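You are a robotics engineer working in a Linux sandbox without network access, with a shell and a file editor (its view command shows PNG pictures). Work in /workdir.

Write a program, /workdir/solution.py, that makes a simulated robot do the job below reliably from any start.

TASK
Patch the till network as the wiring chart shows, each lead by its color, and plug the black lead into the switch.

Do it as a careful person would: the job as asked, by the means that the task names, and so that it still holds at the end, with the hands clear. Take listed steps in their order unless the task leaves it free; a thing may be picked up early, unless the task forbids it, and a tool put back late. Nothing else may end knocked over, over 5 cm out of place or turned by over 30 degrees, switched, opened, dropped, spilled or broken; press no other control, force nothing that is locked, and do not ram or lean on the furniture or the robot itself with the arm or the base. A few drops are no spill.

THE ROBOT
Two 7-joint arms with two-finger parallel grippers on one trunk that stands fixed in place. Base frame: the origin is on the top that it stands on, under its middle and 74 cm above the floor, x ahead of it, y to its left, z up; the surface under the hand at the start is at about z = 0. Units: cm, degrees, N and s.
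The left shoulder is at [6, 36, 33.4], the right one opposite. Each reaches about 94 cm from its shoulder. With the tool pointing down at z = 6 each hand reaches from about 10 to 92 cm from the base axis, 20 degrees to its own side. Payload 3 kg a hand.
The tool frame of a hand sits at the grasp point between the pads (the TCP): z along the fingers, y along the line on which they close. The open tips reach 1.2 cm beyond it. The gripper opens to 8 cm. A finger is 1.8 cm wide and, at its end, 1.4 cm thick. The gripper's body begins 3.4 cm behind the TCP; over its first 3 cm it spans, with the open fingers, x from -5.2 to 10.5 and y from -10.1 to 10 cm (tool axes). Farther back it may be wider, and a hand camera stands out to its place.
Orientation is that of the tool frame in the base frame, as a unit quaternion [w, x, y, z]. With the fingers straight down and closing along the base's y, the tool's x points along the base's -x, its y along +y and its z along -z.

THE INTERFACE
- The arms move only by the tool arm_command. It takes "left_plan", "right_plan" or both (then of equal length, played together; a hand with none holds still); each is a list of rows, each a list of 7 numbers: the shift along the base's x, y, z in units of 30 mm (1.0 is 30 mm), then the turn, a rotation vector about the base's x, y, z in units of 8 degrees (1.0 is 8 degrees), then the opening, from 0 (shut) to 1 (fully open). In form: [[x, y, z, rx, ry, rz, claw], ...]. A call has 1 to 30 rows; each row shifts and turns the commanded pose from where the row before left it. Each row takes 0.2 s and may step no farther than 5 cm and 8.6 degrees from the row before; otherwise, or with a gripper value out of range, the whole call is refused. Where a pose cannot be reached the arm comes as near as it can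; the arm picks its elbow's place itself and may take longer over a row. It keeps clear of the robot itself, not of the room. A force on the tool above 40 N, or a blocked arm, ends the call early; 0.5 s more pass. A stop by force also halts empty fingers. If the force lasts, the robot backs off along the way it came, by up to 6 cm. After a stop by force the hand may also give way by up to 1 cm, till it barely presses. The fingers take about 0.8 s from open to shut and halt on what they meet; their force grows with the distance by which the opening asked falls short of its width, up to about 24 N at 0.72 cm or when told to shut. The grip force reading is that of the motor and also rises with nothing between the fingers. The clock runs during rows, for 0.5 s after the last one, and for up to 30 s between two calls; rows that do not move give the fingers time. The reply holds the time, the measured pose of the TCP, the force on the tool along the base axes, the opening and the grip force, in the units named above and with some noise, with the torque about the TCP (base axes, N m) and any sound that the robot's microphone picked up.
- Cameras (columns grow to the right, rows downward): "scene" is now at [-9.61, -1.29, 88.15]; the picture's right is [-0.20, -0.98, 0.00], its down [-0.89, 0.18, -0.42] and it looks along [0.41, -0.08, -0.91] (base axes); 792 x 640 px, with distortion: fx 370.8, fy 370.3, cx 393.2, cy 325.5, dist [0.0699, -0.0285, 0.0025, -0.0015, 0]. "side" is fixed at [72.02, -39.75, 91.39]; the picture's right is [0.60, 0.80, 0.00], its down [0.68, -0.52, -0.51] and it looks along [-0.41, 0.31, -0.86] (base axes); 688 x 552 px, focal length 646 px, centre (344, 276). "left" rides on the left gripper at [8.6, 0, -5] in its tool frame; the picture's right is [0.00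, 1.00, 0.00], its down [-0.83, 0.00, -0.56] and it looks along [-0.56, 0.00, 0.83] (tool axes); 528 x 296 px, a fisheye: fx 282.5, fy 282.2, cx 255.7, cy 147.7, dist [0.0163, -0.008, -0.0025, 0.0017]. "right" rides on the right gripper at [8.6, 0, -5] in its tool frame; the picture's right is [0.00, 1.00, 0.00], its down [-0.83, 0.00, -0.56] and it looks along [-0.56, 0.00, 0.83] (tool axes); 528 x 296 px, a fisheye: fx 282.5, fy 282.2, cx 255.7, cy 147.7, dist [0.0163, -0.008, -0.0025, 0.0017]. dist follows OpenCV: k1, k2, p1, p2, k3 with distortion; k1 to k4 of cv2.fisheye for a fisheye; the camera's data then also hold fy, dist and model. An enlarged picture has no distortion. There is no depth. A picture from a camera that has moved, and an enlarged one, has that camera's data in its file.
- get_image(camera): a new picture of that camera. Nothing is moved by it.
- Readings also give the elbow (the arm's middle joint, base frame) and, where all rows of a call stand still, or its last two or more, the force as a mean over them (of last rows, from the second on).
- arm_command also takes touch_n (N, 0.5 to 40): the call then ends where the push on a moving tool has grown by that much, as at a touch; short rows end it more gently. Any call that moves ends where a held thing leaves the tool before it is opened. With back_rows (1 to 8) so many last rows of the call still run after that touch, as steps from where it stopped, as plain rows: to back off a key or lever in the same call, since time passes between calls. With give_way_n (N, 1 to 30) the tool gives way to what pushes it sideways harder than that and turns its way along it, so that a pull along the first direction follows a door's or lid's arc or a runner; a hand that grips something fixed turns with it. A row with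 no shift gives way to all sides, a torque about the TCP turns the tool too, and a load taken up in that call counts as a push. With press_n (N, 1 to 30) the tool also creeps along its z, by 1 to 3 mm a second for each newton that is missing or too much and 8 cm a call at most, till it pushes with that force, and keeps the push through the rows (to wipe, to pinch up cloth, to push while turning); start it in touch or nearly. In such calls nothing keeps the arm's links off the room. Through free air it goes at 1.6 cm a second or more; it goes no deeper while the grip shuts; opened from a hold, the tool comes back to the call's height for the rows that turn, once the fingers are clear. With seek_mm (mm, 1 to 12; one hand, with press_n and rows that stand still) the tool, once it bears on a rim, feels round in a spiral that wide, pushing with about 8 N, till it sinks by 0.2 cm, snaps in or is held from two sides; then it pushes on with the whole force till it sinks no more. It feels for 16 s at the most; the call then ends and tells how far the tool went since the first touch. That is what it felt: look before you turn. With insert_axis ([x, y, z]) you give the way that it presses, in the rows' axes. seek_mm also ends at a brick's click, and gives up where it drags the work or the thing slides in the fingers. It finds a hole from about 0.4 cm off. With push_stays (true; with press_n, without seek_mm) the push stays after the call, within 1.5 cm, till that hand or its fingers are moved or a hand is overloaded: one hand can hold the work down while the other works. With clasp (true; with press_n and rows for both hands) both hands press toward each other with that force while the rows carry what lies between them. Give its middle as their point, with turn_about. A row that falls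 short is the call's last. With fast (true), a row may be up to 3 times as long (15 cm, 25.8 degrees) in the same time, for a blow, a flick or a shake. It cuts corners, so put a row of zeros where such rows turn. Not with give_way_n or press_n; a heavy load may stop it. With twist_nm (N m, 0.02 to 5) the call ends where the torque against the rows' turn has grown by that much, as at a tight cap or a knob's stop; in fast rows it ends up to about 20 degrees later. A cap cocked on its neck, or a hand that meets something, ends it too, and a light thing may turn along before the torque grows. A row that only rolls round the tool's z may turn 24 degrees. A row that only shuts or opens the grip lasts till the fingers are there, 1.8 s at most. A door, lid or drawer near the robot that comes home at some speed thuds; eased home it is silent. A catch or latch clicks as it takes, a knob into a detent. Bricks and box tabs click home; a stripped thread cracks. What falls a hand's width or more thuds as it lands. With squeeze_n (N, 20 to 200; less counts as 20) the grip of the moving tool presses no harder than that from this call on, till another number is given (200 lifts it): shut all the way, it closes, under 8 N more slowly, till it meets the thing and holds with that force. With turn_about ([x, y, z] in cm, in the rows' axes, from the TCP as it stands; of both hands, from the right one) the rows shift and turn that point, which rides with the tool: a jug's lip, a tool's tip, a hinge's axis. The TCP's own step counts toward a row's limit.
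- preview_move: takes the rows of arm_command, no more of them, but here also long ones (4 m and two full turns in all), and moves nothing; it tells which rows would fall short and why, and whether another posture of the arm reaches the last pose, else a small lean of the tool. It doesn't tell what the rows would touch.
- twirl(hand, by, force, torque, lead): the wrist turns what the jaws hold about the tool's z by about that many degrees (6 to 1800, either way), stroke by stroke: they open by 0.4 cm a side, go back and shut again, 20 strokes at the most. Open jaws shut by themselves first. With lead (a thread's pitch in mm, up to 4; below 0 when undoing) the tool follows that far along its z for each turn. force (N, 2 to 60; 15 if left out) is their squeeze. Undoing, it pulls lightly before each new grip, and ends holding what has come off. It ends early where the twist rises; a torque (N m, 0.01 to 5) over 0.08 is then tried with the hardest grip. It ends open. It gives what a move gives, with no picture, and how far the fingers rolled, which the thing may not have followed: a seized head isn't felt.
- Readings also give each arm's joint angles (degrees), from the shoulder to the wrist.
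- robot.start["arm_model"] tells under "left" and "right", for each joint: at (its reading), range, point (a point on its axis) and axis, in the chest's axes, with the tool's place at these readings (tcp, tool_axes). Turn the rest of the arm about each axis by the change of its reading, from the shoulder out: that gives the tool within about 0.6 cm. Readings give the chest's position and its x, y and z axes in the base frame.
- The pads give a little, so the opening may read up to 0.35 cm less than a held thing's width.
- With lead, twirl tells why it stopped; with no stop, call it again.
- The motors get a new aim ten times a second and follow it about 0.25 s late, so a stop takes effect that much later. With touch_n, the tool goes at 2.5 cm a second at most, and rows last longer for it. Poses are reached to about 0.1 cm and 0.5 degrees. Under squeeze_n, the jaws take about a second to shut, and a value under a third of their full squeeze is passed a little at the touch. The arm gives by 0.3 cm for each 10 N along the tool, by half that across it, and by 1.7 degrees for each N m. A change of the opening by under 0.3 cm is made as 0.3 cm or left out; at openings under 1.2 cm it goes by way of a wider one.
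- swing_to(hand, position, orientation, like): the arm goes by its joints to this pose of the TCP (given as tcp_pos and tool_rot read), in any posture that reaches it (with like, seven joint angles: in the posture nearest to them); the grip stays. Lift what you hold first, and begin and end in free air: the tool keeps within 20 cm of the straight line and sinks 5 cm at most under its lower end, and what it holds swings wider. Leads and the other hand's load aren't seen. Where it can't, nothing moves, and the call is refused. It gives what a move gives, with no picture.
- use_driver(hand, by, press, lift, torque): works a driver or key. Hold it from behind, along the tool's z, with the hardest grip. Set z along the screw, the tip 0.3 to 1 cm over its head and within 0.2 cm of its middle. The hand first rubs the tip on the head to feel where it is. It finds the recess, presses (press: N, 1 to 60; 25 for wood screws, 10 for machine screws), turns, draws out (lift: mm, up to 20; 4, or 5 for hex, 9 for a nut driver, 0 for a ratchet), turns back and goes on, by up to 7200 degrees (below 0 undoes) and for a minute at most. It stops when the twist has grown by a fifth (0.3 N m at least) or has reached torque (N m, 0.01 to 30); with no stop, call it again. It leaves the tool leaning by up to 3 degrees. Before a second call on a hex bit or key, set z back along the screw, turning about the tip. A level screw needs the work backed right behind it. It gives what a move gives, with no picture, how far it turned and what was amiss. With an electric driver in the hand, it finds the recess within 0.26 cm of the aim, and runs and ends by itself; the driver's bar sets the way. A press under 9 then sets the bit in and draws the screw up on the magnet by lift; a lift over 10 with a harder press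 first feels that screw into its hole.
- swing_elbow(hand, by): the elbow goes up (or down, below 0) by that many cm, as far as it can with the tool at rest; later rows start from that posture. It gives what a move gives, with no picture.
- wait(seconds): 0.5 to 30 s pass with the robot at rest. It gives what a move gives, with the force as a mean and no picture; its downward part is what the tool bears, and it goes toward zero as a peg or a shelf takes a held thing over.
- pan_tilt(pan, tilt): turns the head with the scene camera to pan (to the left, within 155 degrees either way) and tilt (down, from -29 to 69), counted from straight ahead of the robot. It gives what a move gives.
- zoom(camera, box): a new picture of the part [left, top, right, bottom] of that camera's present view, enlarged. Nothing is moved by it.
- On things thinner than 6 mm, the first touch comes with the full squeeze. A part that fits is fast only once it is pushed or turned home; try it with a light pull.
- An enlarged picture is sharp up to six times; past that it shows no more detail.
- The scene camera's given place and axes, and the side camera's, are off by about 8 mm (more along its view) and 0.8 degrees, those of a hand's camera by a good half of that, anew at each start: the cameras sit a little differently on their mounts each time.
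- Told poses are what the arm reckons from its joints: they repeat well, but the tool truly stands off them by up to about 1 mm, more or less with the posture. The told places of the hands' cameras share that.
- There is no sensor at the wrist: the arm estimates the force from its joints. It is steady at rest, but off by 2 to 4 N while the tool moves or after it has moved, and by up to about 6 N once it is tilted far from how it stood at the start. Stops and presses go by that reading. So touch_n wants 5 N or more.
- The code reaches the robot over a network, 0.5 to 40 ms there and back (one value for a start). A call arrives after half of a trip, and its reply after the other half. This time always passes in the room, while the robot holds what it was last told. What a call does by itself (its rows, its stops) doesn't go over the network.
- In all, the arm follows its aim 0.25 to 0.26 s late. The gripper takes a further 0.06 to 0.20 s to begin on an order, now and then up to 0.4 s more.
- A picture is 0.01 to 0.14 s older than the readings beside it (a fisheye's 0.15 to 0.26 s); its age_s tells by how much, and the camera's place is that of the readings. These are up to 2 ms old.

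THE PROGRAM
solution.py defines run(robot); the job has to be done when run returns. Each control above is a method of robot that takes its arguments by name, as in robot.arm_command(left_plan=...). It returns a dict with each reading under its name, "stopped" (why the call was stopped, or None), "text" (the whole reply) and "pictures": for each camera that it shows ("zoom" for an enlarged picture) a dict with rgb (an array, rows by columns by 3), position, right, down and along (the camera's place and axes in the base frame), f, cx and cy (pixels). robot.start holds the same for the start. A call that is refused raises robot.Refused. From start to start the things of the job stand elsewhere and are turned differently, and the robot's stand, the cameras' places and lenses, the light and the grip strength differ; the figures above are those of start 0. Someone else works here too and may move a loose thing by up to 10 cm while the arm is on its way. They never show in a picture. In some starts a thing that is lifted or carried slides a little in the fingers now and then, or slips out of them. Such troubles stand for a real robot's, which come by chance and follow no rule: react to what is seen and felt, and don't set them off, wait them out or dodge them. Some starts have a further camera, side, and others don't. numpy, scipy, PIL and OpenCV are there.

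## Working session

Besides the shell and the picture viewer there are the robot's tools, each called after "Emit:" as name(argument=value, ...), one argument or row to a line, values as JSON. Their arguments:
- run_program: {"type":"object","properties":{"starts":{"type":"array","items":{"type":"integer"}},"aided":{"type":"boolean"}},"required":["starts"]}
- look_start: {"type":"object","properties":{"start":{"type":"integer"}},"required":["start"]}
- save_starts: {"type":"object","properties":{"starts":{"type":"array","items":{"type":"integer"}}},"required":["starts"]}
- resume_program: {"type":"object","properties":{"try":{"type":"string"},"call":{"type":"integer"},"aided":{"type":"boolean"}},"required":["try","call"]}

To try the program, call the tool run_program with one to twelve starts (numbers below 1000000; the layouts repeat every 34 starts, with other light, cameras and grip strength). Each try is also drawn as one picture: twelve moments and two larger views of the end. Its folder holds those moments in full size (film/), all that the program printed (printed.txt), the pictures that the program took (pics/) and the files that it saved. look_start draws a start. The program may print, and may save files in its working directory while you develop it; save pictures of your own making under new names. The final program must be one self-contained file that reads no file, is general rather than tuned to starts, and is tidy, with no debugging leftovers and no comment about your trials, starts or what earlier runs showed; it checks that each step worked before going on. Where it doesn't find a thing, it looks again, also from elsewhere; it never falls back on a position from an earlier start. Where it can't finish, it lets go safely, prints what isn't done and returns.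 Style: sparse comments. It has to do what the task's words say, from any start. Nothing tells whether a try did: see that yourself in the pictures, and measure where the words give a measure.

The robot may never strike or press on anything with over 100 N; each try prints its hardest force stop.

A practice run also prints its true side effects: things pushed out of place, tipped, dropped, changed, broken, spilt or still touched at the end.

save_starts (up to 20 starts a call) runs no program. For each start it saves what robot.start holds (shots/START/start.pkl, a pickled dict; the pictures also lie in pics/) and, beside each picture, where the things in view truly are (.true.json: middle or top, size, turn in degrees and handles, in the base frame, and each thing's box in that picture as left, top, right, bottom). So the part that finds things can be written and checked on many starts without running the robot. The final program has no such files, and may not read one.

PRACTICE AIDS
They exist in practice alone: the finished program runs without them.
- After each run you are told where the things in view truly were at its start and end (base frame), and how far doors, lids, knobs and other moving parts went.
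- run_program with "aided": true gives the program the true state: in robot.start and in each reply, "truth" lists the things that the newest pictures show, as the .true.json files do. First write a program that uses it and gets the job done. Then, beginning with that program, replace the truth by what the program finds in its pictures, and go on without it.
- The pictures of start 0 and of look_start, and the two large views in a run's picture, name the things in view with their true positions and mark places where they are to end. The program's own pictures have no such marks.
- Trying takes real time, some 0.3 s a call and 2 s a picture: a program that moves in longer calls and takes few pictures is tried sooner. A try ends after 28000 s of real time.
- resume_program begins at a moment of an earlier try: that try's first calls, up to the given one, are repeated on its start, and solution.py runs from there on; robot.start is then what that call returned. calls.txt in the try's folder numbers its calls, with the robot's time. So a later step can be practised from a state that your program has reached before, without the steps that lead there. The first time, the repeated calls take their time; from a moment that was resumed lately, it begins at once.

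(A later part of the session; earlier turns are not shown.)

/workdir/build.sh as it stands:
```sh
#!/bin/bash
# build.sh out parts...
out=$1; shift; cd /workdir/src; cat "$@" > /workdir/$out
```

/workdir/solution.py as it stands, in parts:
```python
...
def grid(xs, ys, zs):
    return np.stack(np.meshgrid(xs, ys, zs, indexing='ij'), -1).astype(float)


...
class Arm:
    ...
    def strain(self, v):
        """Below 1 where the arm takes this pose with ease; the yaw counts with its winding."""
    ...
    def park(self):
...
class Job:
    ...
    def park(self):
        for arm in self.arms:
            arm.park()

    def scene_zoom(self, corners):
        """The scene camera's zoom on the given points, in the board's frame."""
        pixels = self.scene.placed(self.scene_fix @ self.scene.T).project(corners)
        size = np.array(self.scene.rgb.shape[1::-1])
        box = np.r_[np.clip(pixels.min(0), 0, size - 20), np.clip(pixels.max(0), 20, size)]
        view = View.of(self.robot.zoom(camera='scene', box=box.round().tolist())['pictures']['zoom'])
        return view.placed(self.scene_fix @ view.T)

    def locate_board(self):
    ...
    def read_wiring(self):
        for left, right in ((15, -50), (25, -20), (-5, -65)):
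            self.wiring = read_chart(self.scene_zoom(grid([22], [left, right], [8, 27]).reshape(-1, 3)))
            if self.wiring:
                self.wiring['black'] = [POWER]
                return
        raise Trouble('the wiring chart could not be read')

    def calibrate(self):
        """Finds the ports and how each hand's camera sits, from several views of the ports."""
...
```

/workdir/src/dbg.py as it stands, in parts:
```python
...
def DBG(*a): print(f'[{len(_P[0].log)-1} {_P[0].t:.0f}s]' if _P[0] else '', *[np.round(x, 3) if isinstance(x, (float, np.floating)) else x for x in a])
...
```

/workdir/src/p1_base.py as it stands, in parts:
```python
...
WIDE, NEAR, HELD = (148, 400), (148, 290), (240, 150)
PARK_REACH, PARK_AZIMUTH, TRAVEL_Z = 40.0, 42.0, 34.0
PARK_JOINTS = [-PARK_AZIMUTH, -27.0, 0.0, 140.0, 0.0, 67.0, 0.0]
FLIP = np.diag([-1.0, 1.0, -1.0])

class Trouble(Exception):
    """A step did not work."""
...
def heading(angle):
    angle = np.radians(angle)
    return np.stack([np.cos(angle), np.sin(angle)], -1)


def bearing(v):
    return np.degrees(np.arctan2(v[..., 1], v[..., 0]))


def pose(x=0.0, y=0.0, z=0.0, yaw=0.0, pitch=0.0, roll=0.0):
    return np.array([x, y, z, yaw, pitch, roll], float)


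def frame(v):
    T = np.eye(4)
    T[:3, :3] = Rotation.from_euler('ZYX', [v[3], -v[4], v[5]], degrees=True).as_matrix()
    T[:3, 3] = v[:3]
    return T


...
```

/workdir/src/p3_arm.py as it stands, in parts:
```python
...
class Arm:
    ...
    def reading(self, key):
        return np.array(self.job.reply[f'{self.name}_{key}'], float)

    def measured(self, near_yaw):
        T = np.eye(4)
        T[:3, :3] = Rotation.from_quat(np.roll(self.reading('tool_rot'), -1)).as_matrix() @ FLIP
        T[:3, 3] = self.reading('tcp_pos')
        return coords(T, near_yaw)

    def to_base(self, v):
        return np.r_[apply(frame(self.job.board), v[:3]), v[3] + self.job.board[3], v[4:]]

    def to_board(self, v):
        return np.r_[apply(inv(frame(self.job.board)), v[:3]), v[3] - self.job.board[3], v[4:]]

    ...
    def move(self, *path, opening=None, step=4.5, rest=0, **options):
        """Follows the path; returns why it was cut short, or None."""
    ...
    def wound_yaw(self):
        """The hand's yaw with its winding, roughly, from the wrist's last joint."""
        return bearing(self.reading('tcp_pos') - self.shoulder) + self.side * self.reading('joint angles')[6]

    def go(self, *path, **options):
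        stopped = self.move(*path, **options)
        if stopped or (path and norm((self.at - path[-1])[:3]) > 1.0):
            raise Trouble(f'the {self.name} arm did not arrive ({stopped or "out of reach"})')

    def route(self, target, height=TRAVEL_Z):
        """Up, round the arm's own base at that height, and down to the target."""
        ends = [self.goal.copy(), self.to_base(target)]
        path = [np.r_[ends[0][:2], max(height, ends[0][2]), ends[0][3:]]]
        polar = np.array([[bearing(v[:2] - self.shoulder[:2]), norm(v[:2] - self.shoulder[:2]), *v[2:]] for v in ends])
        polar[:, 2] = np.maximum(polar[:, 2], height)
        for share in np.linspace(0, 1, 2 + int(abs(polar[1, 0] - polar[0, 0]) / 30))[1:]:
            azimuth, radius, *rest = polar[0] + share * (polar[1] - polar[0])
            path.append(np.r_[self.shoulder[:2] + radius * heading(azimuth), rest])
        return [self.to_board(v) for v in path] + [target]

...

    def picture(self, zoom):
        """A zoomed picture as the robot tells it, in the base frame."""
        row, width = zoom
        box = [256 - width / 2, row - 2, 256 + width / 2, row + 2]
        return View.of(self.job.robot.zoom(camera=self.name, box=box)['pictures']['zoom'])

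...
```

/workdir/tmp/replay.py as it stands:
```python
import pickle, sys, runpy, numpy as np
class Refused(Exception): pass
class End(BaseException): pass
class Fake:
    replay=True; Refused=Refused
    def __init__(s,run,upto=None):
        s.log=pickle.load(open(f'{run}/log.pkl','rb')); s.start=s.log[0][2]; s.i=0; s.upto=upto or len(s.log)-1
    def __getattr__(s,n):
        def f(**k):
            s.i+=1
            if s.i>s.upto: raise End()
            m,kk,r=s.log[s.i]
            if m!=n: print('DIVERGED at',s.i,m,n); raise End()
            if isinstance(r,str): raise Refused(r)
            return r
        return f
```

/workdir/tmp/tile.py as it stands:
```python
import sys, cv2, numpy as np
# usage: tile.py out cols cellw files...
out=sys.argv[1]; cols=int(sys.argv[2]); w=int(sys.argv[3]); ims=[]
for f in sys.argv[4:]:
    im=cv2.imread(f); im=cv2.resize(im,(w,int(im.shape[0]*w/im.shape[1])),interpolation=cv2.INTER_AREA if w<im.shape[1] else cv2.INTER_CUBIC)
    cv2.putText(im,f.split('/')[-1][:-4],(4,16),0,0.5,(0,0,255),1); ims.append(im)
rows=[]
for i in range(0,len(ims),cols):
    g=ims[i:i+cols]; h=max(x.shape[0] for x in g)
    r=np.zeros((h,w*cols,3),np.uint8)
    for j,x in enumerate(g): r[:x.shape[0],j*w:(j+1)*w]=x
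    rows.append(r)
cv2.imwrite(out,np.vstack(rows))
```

```bash
cd /workdir; python3 - <<'E'
import sys; sys.path.insert(0,'tmp')
from replay import *
from solution import *
r=Fake('runs/009_start27'); job=Job(r); job.park(); job.locate_board(); job.read_wiring(); job.scene_zoom(grid([-38, 10], [22, -68], [0]).reshape(-1, 3))
try: job.calibrate()
except Trouble as e: print(e)
a=job.arms[1]; print(a.aim,a.at,a.strain(a.aim),a.strain(a.at)); print(r.log[-1][2]['text'])
for run in ('009_start27','009_start8','009_start7'):
  for i,(n,k,x) in enumerate(Fake('runs/'+run).log):
    if n in('arm_command','swing_to'):
        h=k.get('hand') or ('left' if 'left_plan' in k else 'right'); print(i,n,h,x['time_s'],x[h+'_tcp_pos'],np.round(x[h+'_joint angles']))
E
python3 tmp/tile.py tmp/a.png 3 640 runs/009_start27/film/11*.png runs/009_start8/pics/*_scene.png $(ls runs/009_start8/pics/*zoom.png | tail -1) $(ls runs/009_start7/pics/*zoom.png | tail -1) $(ls runs/009_start11/pics/*zoom.png | tail -1)
```

```text
 adjust 16 16 0.002 [34.81 37.14 -0.   -0.29  0.    0.  ] [ 0.  0. -0.] [ 0.01  0.14 -1.11 -0.01 -0.09 -0.12  0.    0.    0.   -0.    0.   -0.  ] 0.018
the right arm did not arrive (out of reach)
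[ -4.5  -2.1  11.  -30.   12.    0. ] [ -4.31  -4.39  12.01 -14.95  10.99   0.08] 0.9528649341961982 0.8519259499856936
time_s: 39.9
left_tcp_pos: [35.76, 62.77, 37.96]
left_tool_rot: [0.002, -0.358, 0.934, 0.0]
left_contact_force: [1.1, -1.2, -0.8]
left_torque: [0.2, 0.0, 0.21]
left_gripper_width: 8.0
left_grasp_force: 0.1
left_joint angles: [-36.9, -28.1, -4.5, 139.7, -2.2, 68.2, 1.8]
left_elbow: [-0.5, 31.9, 65.11]
right_tcp_pos: [30.48, 32.77, 12.01]
right_tool_rot: [0.095, 0.132, 0.987, -0.012]
right_contact_force: [2.5, 0.1, -1.4]
right_torque: [-0.05, 0.1, 0.0]
right_gripper_width: 8.0
right_grasp_force: 0.1
right_joint angles: [32.7, 68.8, 64.1, 76.9, -72.3, 76.5, 118.0]
right_elbow: [27.89, -13.2, 41.51]
right hand out of reach, approached as far as the arm can: row 3 (row 3: the arm would meet the other arm; short by 1.3 cm and 8.0 degrees)
right joints allow a turn about the tool's z of: [0.0, -320.0]
chest position: [0.01, -0.0, 33.39]
chest axes: [[1.0, 0.0, 0.0], [0.0, 1.0, 0.0], [0.0, 0.0, 1.0]]
head pan, tilt: [0.0, 62.0]
1 arm_command left 2.2 [35.71, 62.78, 38.02] [-37. -28.  -5. 140.  -2.  68.   2.]
2 arm_command right 6.5 [35.72, -62.79, 37.98] [ -8. -32. -29. 139. -16.  71.  14.]
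3 swing_to right 8.2 [35.72, -62.76, 37.98] [-41. -28.  -1. 140.  -0.  68.   0.]
9 arm_command left 14.4 [33.93, 3.06, 30.03] [  3. -25.  45. 142.  21.  58.  34.]
11 arm_command left 16.8 [30.56, 6.42, 13.04] [-17. -12.  75. 163.  12.  16.  47.]
13 arm_command left 18.6 [30.05, 10.89, 10.99] [ -3.  -6.  55. 172.  10.   0.  13.]
15 arm_command left 21.1 [30.07, 1.9, 11.02] [-43. -21. 108. 153.  21.  23.  76.]
17 arm_command left 23.1 [31.37, 6.4, 8.03] [-73. -13. 131. 160.  20.   8.  39.]
19 arm_command left 30.1 [35.76, 62.78, 37.96] [-37. -28.  -4. 140.  -2.  68.   2.]
20 arm_command right 36.6 [30.76, 30.57, 21.54] [ 40.  41.  41.  87. -40.  63.  93.]
21 arm_command right 37.9 [30.76, 30.59, 13.02] [ 42.  48.  38.  88. -45.  56.  97.]
23 arm_command right 39.9 [30.48, 32.77, 12.01] [ 33.  69.  64.  77. -72.  76. 118.]
1 arm_command left 2.8 [35.69, 62.78, 38.01] [-79. -34.  32. 139.  18.  71. -16.]
2 swing_to left 4.6 [35.74, 62.77, 37.98] [-41. -28.  -1. 140.  -0.  68.   1.]
3 arm_command right 9.1 [35.68, -62.7, 37.98] [-10. -32. -27. 139. -15.  70.  13.]
4 swing_to right 10.7 [35.7, -62.73, 37.98] [-41. -28.  -1. 140.  -0.  68.   0.]
10 arm_command right 18.7 [41.77, 23.38, 29.99] [ 26.  34.  43.  84. -24.  71.  72.]
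12 arm_command right 21.1 [34.7, 26.37, 12.99] [ 38.  42.  34.  96. -42.  50.  92.]
14 arm_command right 22.9 [34.18, 30.76, 10.98] [ 51.  51.  26.  78. -37.  61. 118.]
16 arm_command right 25.5 [34.24, 21.87, 11.03] [ 30.  38.  37. 110. -50.  36.  68.]
18 arm_command right 27.5 [35.51, 26.33, 8.0] [ 39.  48.  32.  94. -43.  48.  91.]
20 arm_command right 35.8 [38.92, -59.88, 37.7] [-32. -27.  -4. 139.  -2.  67.   5.]
21 arm_command right 36.7 [35.76, -62.77, 37.96] [-34. -28.  -7. 140.  -3.  68.   3.]
22 arm_command left 40.1 [35.33, 50.55, 13.02] [-30. -12.   9. 173.  30.  11. -50.]
24 arm_command left 41.9 [34.83, 55.0, 10.98] [-22.  -4.  -9. 166.  40.  15. -99.]
26 arm_command left 44.5 [34.87, 46.07, 10.98] [-59. -10.  61. 174.  65.   3. -32.]
28 arm_command left 46.5 [36.12, 50.53, 8.03] [-66.   4.  47. 170.  32.   0. -52.]
30 arm_command left 51.2 [35.58, 62.84, 37.92] [-89. -38.  40. 139.  24.  74. -21.]
31 swing_to left 53.3 [35.67, 62.81, 37.99] [-41. -28.  -1. 140.  -0.  68.   0.]
1 arm_command left 5.0 [35.79, 62.75, 37.97] [ -6. -33. -30. 139. -17.  71.  15.]
2 swing_to left 6.7 [35.73, 62.73, 37.99] [-41. -28.  -1. 140.  -0.  68.   0.]
3 arm_command right 8.8 [35.7, -62.85, 38.05] [-37. -28.  -4. 140.  -2.  68.   2.]
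9 arm_command left 16.0 [48.77, -15.97, 29.98] [ 16.  30.  42.  90. -21.  69. 108.]
11 arm_command left 18.4 [42.4, -21.07, 12.93] [ 46.  39.  15.  94. -24.  54. 119.]
13 arm_command left 20.1 [38.81, -18.23, 10.97] [ 44.  33.  18. 109. -34.  40.  99.]
15 arm_command left 22.7 [45.2, -24.67, 11.0] [ 88.  62. -46.  70.  33.  70. 119.]
17 arm_command left 24.6 [42.92, -20.54, 7.94] [ 93.  52. -41.  94.  31.  50.  86.]
19 arm_command left 32.5 [35.9, 62.83, 37.96] [ 33. -59. -55. 135. -45.  89.  40.]
20 arm_command left 34.0 [35.81, 62.84, 37.95] [ 33. -59. -55. 135. -45.  89.  40.]
21 swing_to left 36.8 [35.76, 62.78, 38.01] [-41. -28.  -1. 140.  -0.  68.   0.]
22 arm_command right 41.9 [24.54, -2.88, 13.07] [  8.  -8.  59. 165.  18.  10.   5.]
24 arm_command right 43.6 [21.03, -0.02, 11.02] [-23. -13.  99. 162.  12.  10.  50.]
26 arm_command right 46.1 [27.3, -6.38, 11.02] [  9.  -2.  54. 166.  47.   5. -58.]
28 arm_command right 48.1 [25.11, -2.39, 8.02] [ 48.   8.   6. 161. -31.   4.  40.]
30 arm_command right 55.6 [35.78, -62.76, 37.99] [ -7. -33. -30. 139. -17.  71.  14.]
31 swing_to right 58.0 [35.69, -62.81, 38.02] [-41. -28.  -1. 140.  -0.  68.   0.]
```

View /workdir/tmp/a.png

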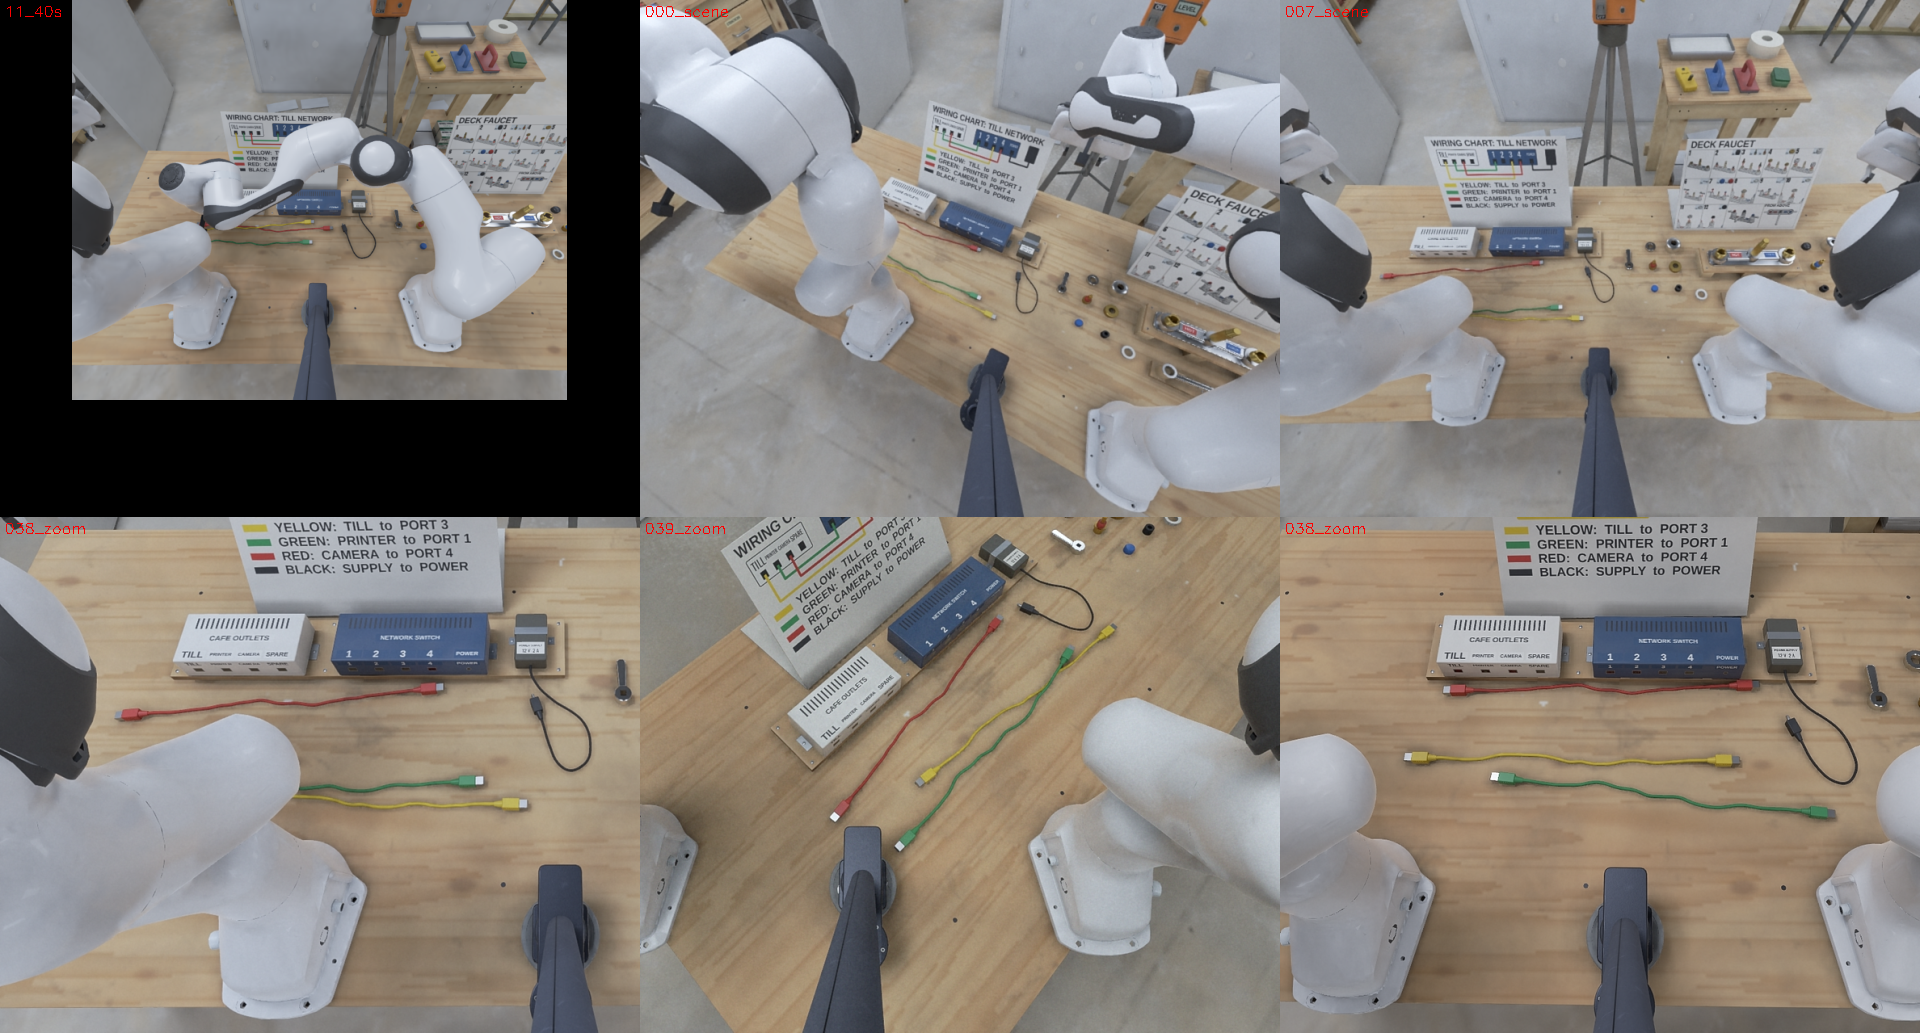

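```bash
cd /workdir/src; python3 - <<'E'
s=open('p1_base.py').read()
s=s.replace("\nPARK_JOINTS = [-PARK_AZIMUTH, -27.0, 0.0, 140.0, 0.0, 67.0, 0.0]","")
open('p1_base.py','w').write(s)
s=open('p3_arm.py').read()
a=s.index("    def route(self"); b=s.index("    def picture(self")
s=s[:a]+'''    def swing(self, azimuth, radius, z, yaw):
        """By the joints to an upright pose, with the elbow straight over the arm."""
        upper, fore, out, rise = 32.7, 39.3, radius - 8.8, z + 20.7 - self.shoulder[2]
        span = np.hypot(out, rise)
        elbow = 206.7 - np.degrees(np.arccos((upper ** 2 + fore ** 2 - span ** 2) / (2 * upper * fore)))
        lean = 75.4 - np.degrees(np.arctan2(rise, out) + np.arccos((upper ** 2 + span ** 2 - fore ** 2) / (2 * upper * span)))
        like = [-self.side * azimuth, lean, 0.0, elbow, 0.0, 180 - lean - elbow, self.side * (yaw - azimuth)]
        goal = pose(*(self.shoulder[:2] + radius * heading(azimuth)), z, yaw)
        orientation = np.roll(Rotation.from_matrix(frame(goal)[:3, :3] @ FLIP).as_quat(), 1)
        self.job.reply = self.job.robot.swing_to(hand=self.name, position=goal[:3].tolist(),
                                                 orientation=orientation.tolist(), like=[float(q) for q in like])
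        self.goal = self.measured(self.wound_yaw()) if self.job.reply['stopped'] else goal
        if self.job.reply['stopped']:
            raise Trouble(f'the {self.name} arm was stopped on its way')

    def polar(self, v, z):
        offset = v[:2] - self.shoulder[:2]
        return np.array([bearing(offset), np.clip(norm(offset), 30, 70), z, v[3]])

    def travel(self, target, z=TRAVEL_Z):
        """Up, then round the arm's own base to above the target."""
        start, end = self.polar(self.goal, max(self.goal[2], TRAVEL_Z)), self.polar(self.to_base(target), z)
        if self.goal[2] < TRAVEL_Z - 1:
            high = pose(*(self.shoulder[:2] + start[1] * heading(start[0])), *start[2:])
            self.move(self.to_board(np.r_[self.goal[:2], self.goal[2] + 5, self.goal[3:]]), self.to_board(high))
        for share in np.linspace(0, 1, 2 + int(abs(end[0] - start[0]) / 75))[1:]:
            self.swing(*(start + share * (end - start)))

    def park(self):
        azimuth = PARK_AZIMUTH * self.side
        spot = self.to_board(pose(*(self.shoulder[:2] + PARK_REACH * heading(azimuth)), PARK_Z, azimuth))
        if norm(self.aim - spot) > 0.5:
            self.travel(spot, PARK_Z)

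'''+s[b:]
open('p3_arm.py','w').write(s)
s=open('p1_base.py').read()
s=s.replace("PARK_REACH, PARK_AZIMUTH, TRAVEL_Z = 40.0, 42.0, 34.0","PARK_REACH, PARK_AZIMUTH, PARK_Z, TRAVEL_Z = 40.0, 42.0, 38.0, 33.0")
open('p1_base.py','w').write(s)
E
cat > x2.py <<'E'

def run(robot):
    import re
    job = Job(robot); L, R = job.arms
    job.park(); DBG('parked')
    def why(arm, path):
        rows = np.array(arm.rows(path, 4.5)); rows = [r.tolist() for r in rows][:30]
        t = robot.preview_move(**{arm.name + '_plan': rows})['text']
        if 'fall short' not in t: return '.'
        if not hasattr(why, 'seen'): why.seen = set()
        k = re.sub(r'[\d.]+', '', t)
        if k not in why.seen: why.seen.add(k); print('      ', t[:400])
        return 'A' if 'other arm' in t else 'T' if ('trunk' in t or 'head' in t or 'body' in t) else 'x'
    def scan(arm, xs, ys, yaw, pitch=0, roll=0):
        print(arm.name, 'yaw', yaw, 'pitch', pitch, 'roll', roll, 'ys', ys)
        for x in xs:
            print(f'  x={x:3d} ', ' '.join(why(arm, [pose(x, y, 12, yaw, pitch, roll), pose(x, y, 1.5, yaw, pitch, roll)]) for y in ys))
    R.travel(pose(30, 18, 0, 90)); DBG('swung', R.reading('joint angles')); R.go(pose(30, 18, 16, 90))
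    xs, ys = [32, 29, 26, 23, 20, 17, 14], [38, 34, 30, 26, 22, 18, 14]
    scan(R, xs, ys, 90)
    scan(R, xs[2:], ys[:-1], 90, 0, 15)
    scan(R, xs[2:], ys[:-1], 90, 15, 0)
    L.swing(90, 40, 38, 90); DBG('left at 90')
    scan(R, xs, ys, 90)
    L.swing(42, 40, 38, 42)
    R.travel(pose(25, 0, 0, 90)); R.go(pose(25, 0, 16, 90))
    scan(R, [21, 18, 15, 12, 9], [12, 8, 4, 0, -4], 90)
    scan(R, [21, 18, 15, 12, 9], [12, 8, 4, 0, -4], 135)
    R.park(); DBG('parked')
    L.travel(pose(25, -5, 0, -45)); L.go(pose(25, -5, 16, -45))
    scan(L, [21, 18, 15, 12, 9, 6], [0, -4, -8, -12, -16], -45)
    L.park(); DBG('parked')
E
cd ..; ./build.sh solution.py p1_base.py p3_arm.py p4_setup.py x2.py dbg.py
```

```text
(no output)
```

Emit:
run_program(
  starts=[1],
)

```text
start 1: the program ran to its end; ended at 40 s after 257 calls; force stops 0; side effects: none; picture: runs/010_start1/film.png
truly, at the start (base frame, cm): yellow patch lead middle [25.6, 8.4, 0.3]; yellow plug middle [24.4, 32.3, 0.7], turned 3.0 degrees; yellow plug middle [26.7, -15.5, 0.7], turned -177.0 degrees; green patch lead middle [22.2, -3.6, 0.3]; green plug middle [20.2, 20.2, 0.7], turned 4.0 degrees; green plug middle [24.0, -27.4, 0.7], turned -176.0 degrees; red patch lead middle [32.1, 8.9, 0.3]; red plug middle [31.2, 32.8, 0.7], turned 2.0 degrees; red plug middle [32.9, -14.9, 0.7], turned -178.0 degrees; black power lead middle [30.9, -32.9, 0.6]; black plug middle [36.4, -27.2, 0.7], turned -71.0 degrees; wiring chart middle [60.3, -0.5, 13.3], turned -90.0 degrees; faucet lever middle [38.6, -45.2, 0.8], turned 0.0 degrees; red valve cartridge middle [35.8, -53.0, 2.7], turned -70.0 degrees; chrome spout nut middle [43.6, -53.0, 0.6], turned -90.0 degrees; blue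 index button middle [28.0, -53.0, 0.6], turned -90.0 degrees
truly, at the end (base frame, cm): yellow patch lead middle [25.6, 8.4, 0.3]; yellow plug middle [24.4, 32.3, 0.7], turned 3.0 degrees; yellow plug middle [26.7, -15.5, 0.7], turned -177.0 degrees; green patch lead middle [22.2, -3.6, 0.3]; green plug middle [20.2, 20.2, 0.7], turned 4.0 degrees; green plug middle [24.0, -27.4, 0.7], turned -176.0 degrees; red patch lead middle [32.1, 8.9, 0.3]; red plug middle [31.2, 32.8, 0.7], turned 2.0 degrees; red plug middle [32.9, -14.9, 0.7], turned -178.0 degrees; black power lead middle [30.9, -32.9, 0.6]; black plug middle [36.4, -27.2, 0.7], turned -71.0 degrees; chrome valve cover middle [43.6, -60.5, 1.6], turned -90.0 degrees; bonnet nut middle [35.8, -60.5, 0.8], turned -90.0 degrees; red valve cartridge middle [35.8, -53.0, 2.7], turned -70.0 degrees; rubber valve seat middle [28.0, -60.5, 0.8], turned -90.0 degrees; white bearing ring middle [26.0, -67.5, 0.4], turned -90.0 degrees
fall short: row 6, 7 (row 6: the arm would meet the robot's body; short by 1.3 cm and 0.0 degrees; no clear posture reaches the last pose from here; it does with the tool turned by [0.0, 15.0, 0.0] degrees about the base axes)
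  x= 12  . . T T T
       right hand would fall short: row 6, 7 (row 6: the arm would meet the robot's body; short by 1.5 cm and 0.0 degrees; no clear posture reaches the last pose from here)
  x=  9  . . T T T
right yaw 135 pitch 0 roll 0 ys [12, 8, 4, 0, -4]
  x= 21  . . . . .
  x= 18  . . . . .
  x= 15  . . . . .
  x= 12  . . . . .
       right hand would fall short: row 8, 9 (row 8: the arm would meet the robot's body; short by 2.0 cm and 0.0 degrees; no clear posture reaches the last pose from here; it does with the tool turned by [-11.0, 11.0, 0.0] degrees about the base axes)
  x=  9  . T T T .
[221 28s] parked
left yaw -45 pitch 0 roll 0 ys [0, -4, -8, -12, -16]
  x= 21  . . . . .
  x= 18  . . . . .
  x= 15  . . . . .
  x= 12  . . . . .
       left hand would fall short: row 7 (row 7: the arm would meet the robot's body; short by 1.7 cm and 0.0 degrees; no clear posture reaches the last pose from here; it does with the tool turned by [-11.0, 11.0, 0.0] degrees about the base axes)
       left hand would fall short: row 6, 7 (row 6: the arm would meet the robot's body; short by 0.6 cm and 0.0 degrees; no clear posture reaches the last pose from here; it does with the tool turned by [-11.0, 11.0, 0.0] degrees about the base axes)
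       left hand would fall short: row 6, 7 (row 6: the arm would meet the robot's body; short by 3.2 cm and 0.0 degrees; no clear posture reaches the last pose from here; it does with the tool turned by [11.0, 11.0, 0.0] degrees about the base axes)
  x=  9  T T T . .
       left hand would fall short: row 7, 8 (row 7: the arm would meet the robot's body; short by 2.0 cm and 0.0 degrees; no clear posture reaches the last pose from here)
       left hand would fall short: row 5, 6, 7, 8 (row 5: the arm would meet the robot's body; short by 1.0 cm and 0.0 degrees; no clear posture reaches the last pose from here; it does with the tool turned by [-21.0, 21.0, 0.0] degrees about the base axes)
       left hand would fall short: row 5, 6, 7, 8 (row 5: the arm would meet the robot's body; short by 2.8 cm and 0.0 degrees; no clear posture reaches the last pose from here; it does with the tool turned by [21.0, 21.0, 0.0] degrees about the base axes)
  x=  6  T T T . .
[257 40s] parked
real 48 cpu 1 calls 258
```

```bash
cd /workdir; cut -c1-230 runs/010_start1/printed.txt | grep -v "fall short"; grep -v preview runs/010_start1/calls.txt
```

```text
[2 5s] parked
[4 9s] swung [ 61.9   7.5   4.4 109.4  -0.7  63.1 -23.6]
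right yaw 90 pitch 0 roll 0 ys [38, 34, 30, 26, 22, 18, 14]
  x= 32  . . . . . . .
  x= 29  A . . . . . .
  x= 26  A A . . . . .
  x= 23  A A T . . . .
  x= 20  A A A A . . .
  x= 17  A A A A A . .
  x= 14  A A A A A . .
right yaw 90 pitch 0 roll 15 ys [38, 34, 30, 26, 22, 18]
  x= 26  . . . . . .
  x= 23  A T T . . .
  x= 20  A A T T . .
  x= 17  A T T T . .
  x= 14  A T T A . .
right yaw 90 pitch 15 roll 0 ys [38, 34, 30, 26, 22, 18]
  x= 26  T T . . . .
  x= 23  T T T . . .
  x= 20  A A A . . .
  x= 17  A A A A . .
  x= 14  A A A A . .
[115 14s] left at 90
right yaw 90 pitch 0 roll 0 ys [38, 34, 30, 26, 22, 18, 14]
  x= 32  A . . . . . .
  x= 29  A . . . . . .
  x= 26  A T . . . . .
  x= 23  A A A . . . .
  x= 20  A A A A . . .
  x= 17  A A A A . . .
  x= 14  A A A A . . .
right yaw 90 pitch 0 roll 0 ys [12, 8, 4, 0, -4]
  x= 21  . . . . .
  x= 18  . . . . .
  x= 15  . . . . .
  x= 12  . . T T T
  x=  9  . . T T T
right yaw 135 pitch 0 roll 0 ys [12, 8, 4, 0, -4]
  x= 21  . . . . .
  x= 18  . . . . .
  x= 15  . . . . .
  x= 12  . . . . .
  x=  9  . T T T .
[221 28s] parked
left yaw -45 pitch 0 roll 0 ys [0, -4, -8, -12, -16]
  x= 21  . . . . .
  x= 18  . . . . .
  x= 15  . . . . .
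  x= 12  . . . . .
  x=  9  T T T . .
  x=  6  T T T . .
[257 40s] parked
real 48 cpu 1 calls 258
1 2.6 s swing_to
2 4.6 s swing_to
3 6.8 s swing_to
4 9.0 s swing_to
5 10.3 s arm_command
115 13.9 s swing_to
165 16.8 s swing_to
166 18.3 s arm_command
167 20.0 s swing_to
168 21.3 s arm_command
219 23.5 s arm_command
220 25.6 s swing_to
221 27.8 s swing_to
222 30.1 s swing_to
223 32.3 s swing_to
224 33.6 s arm_command
255 35.4 s arm_command
256 37.6 s swing_to
257 39.9 s swing_to
```

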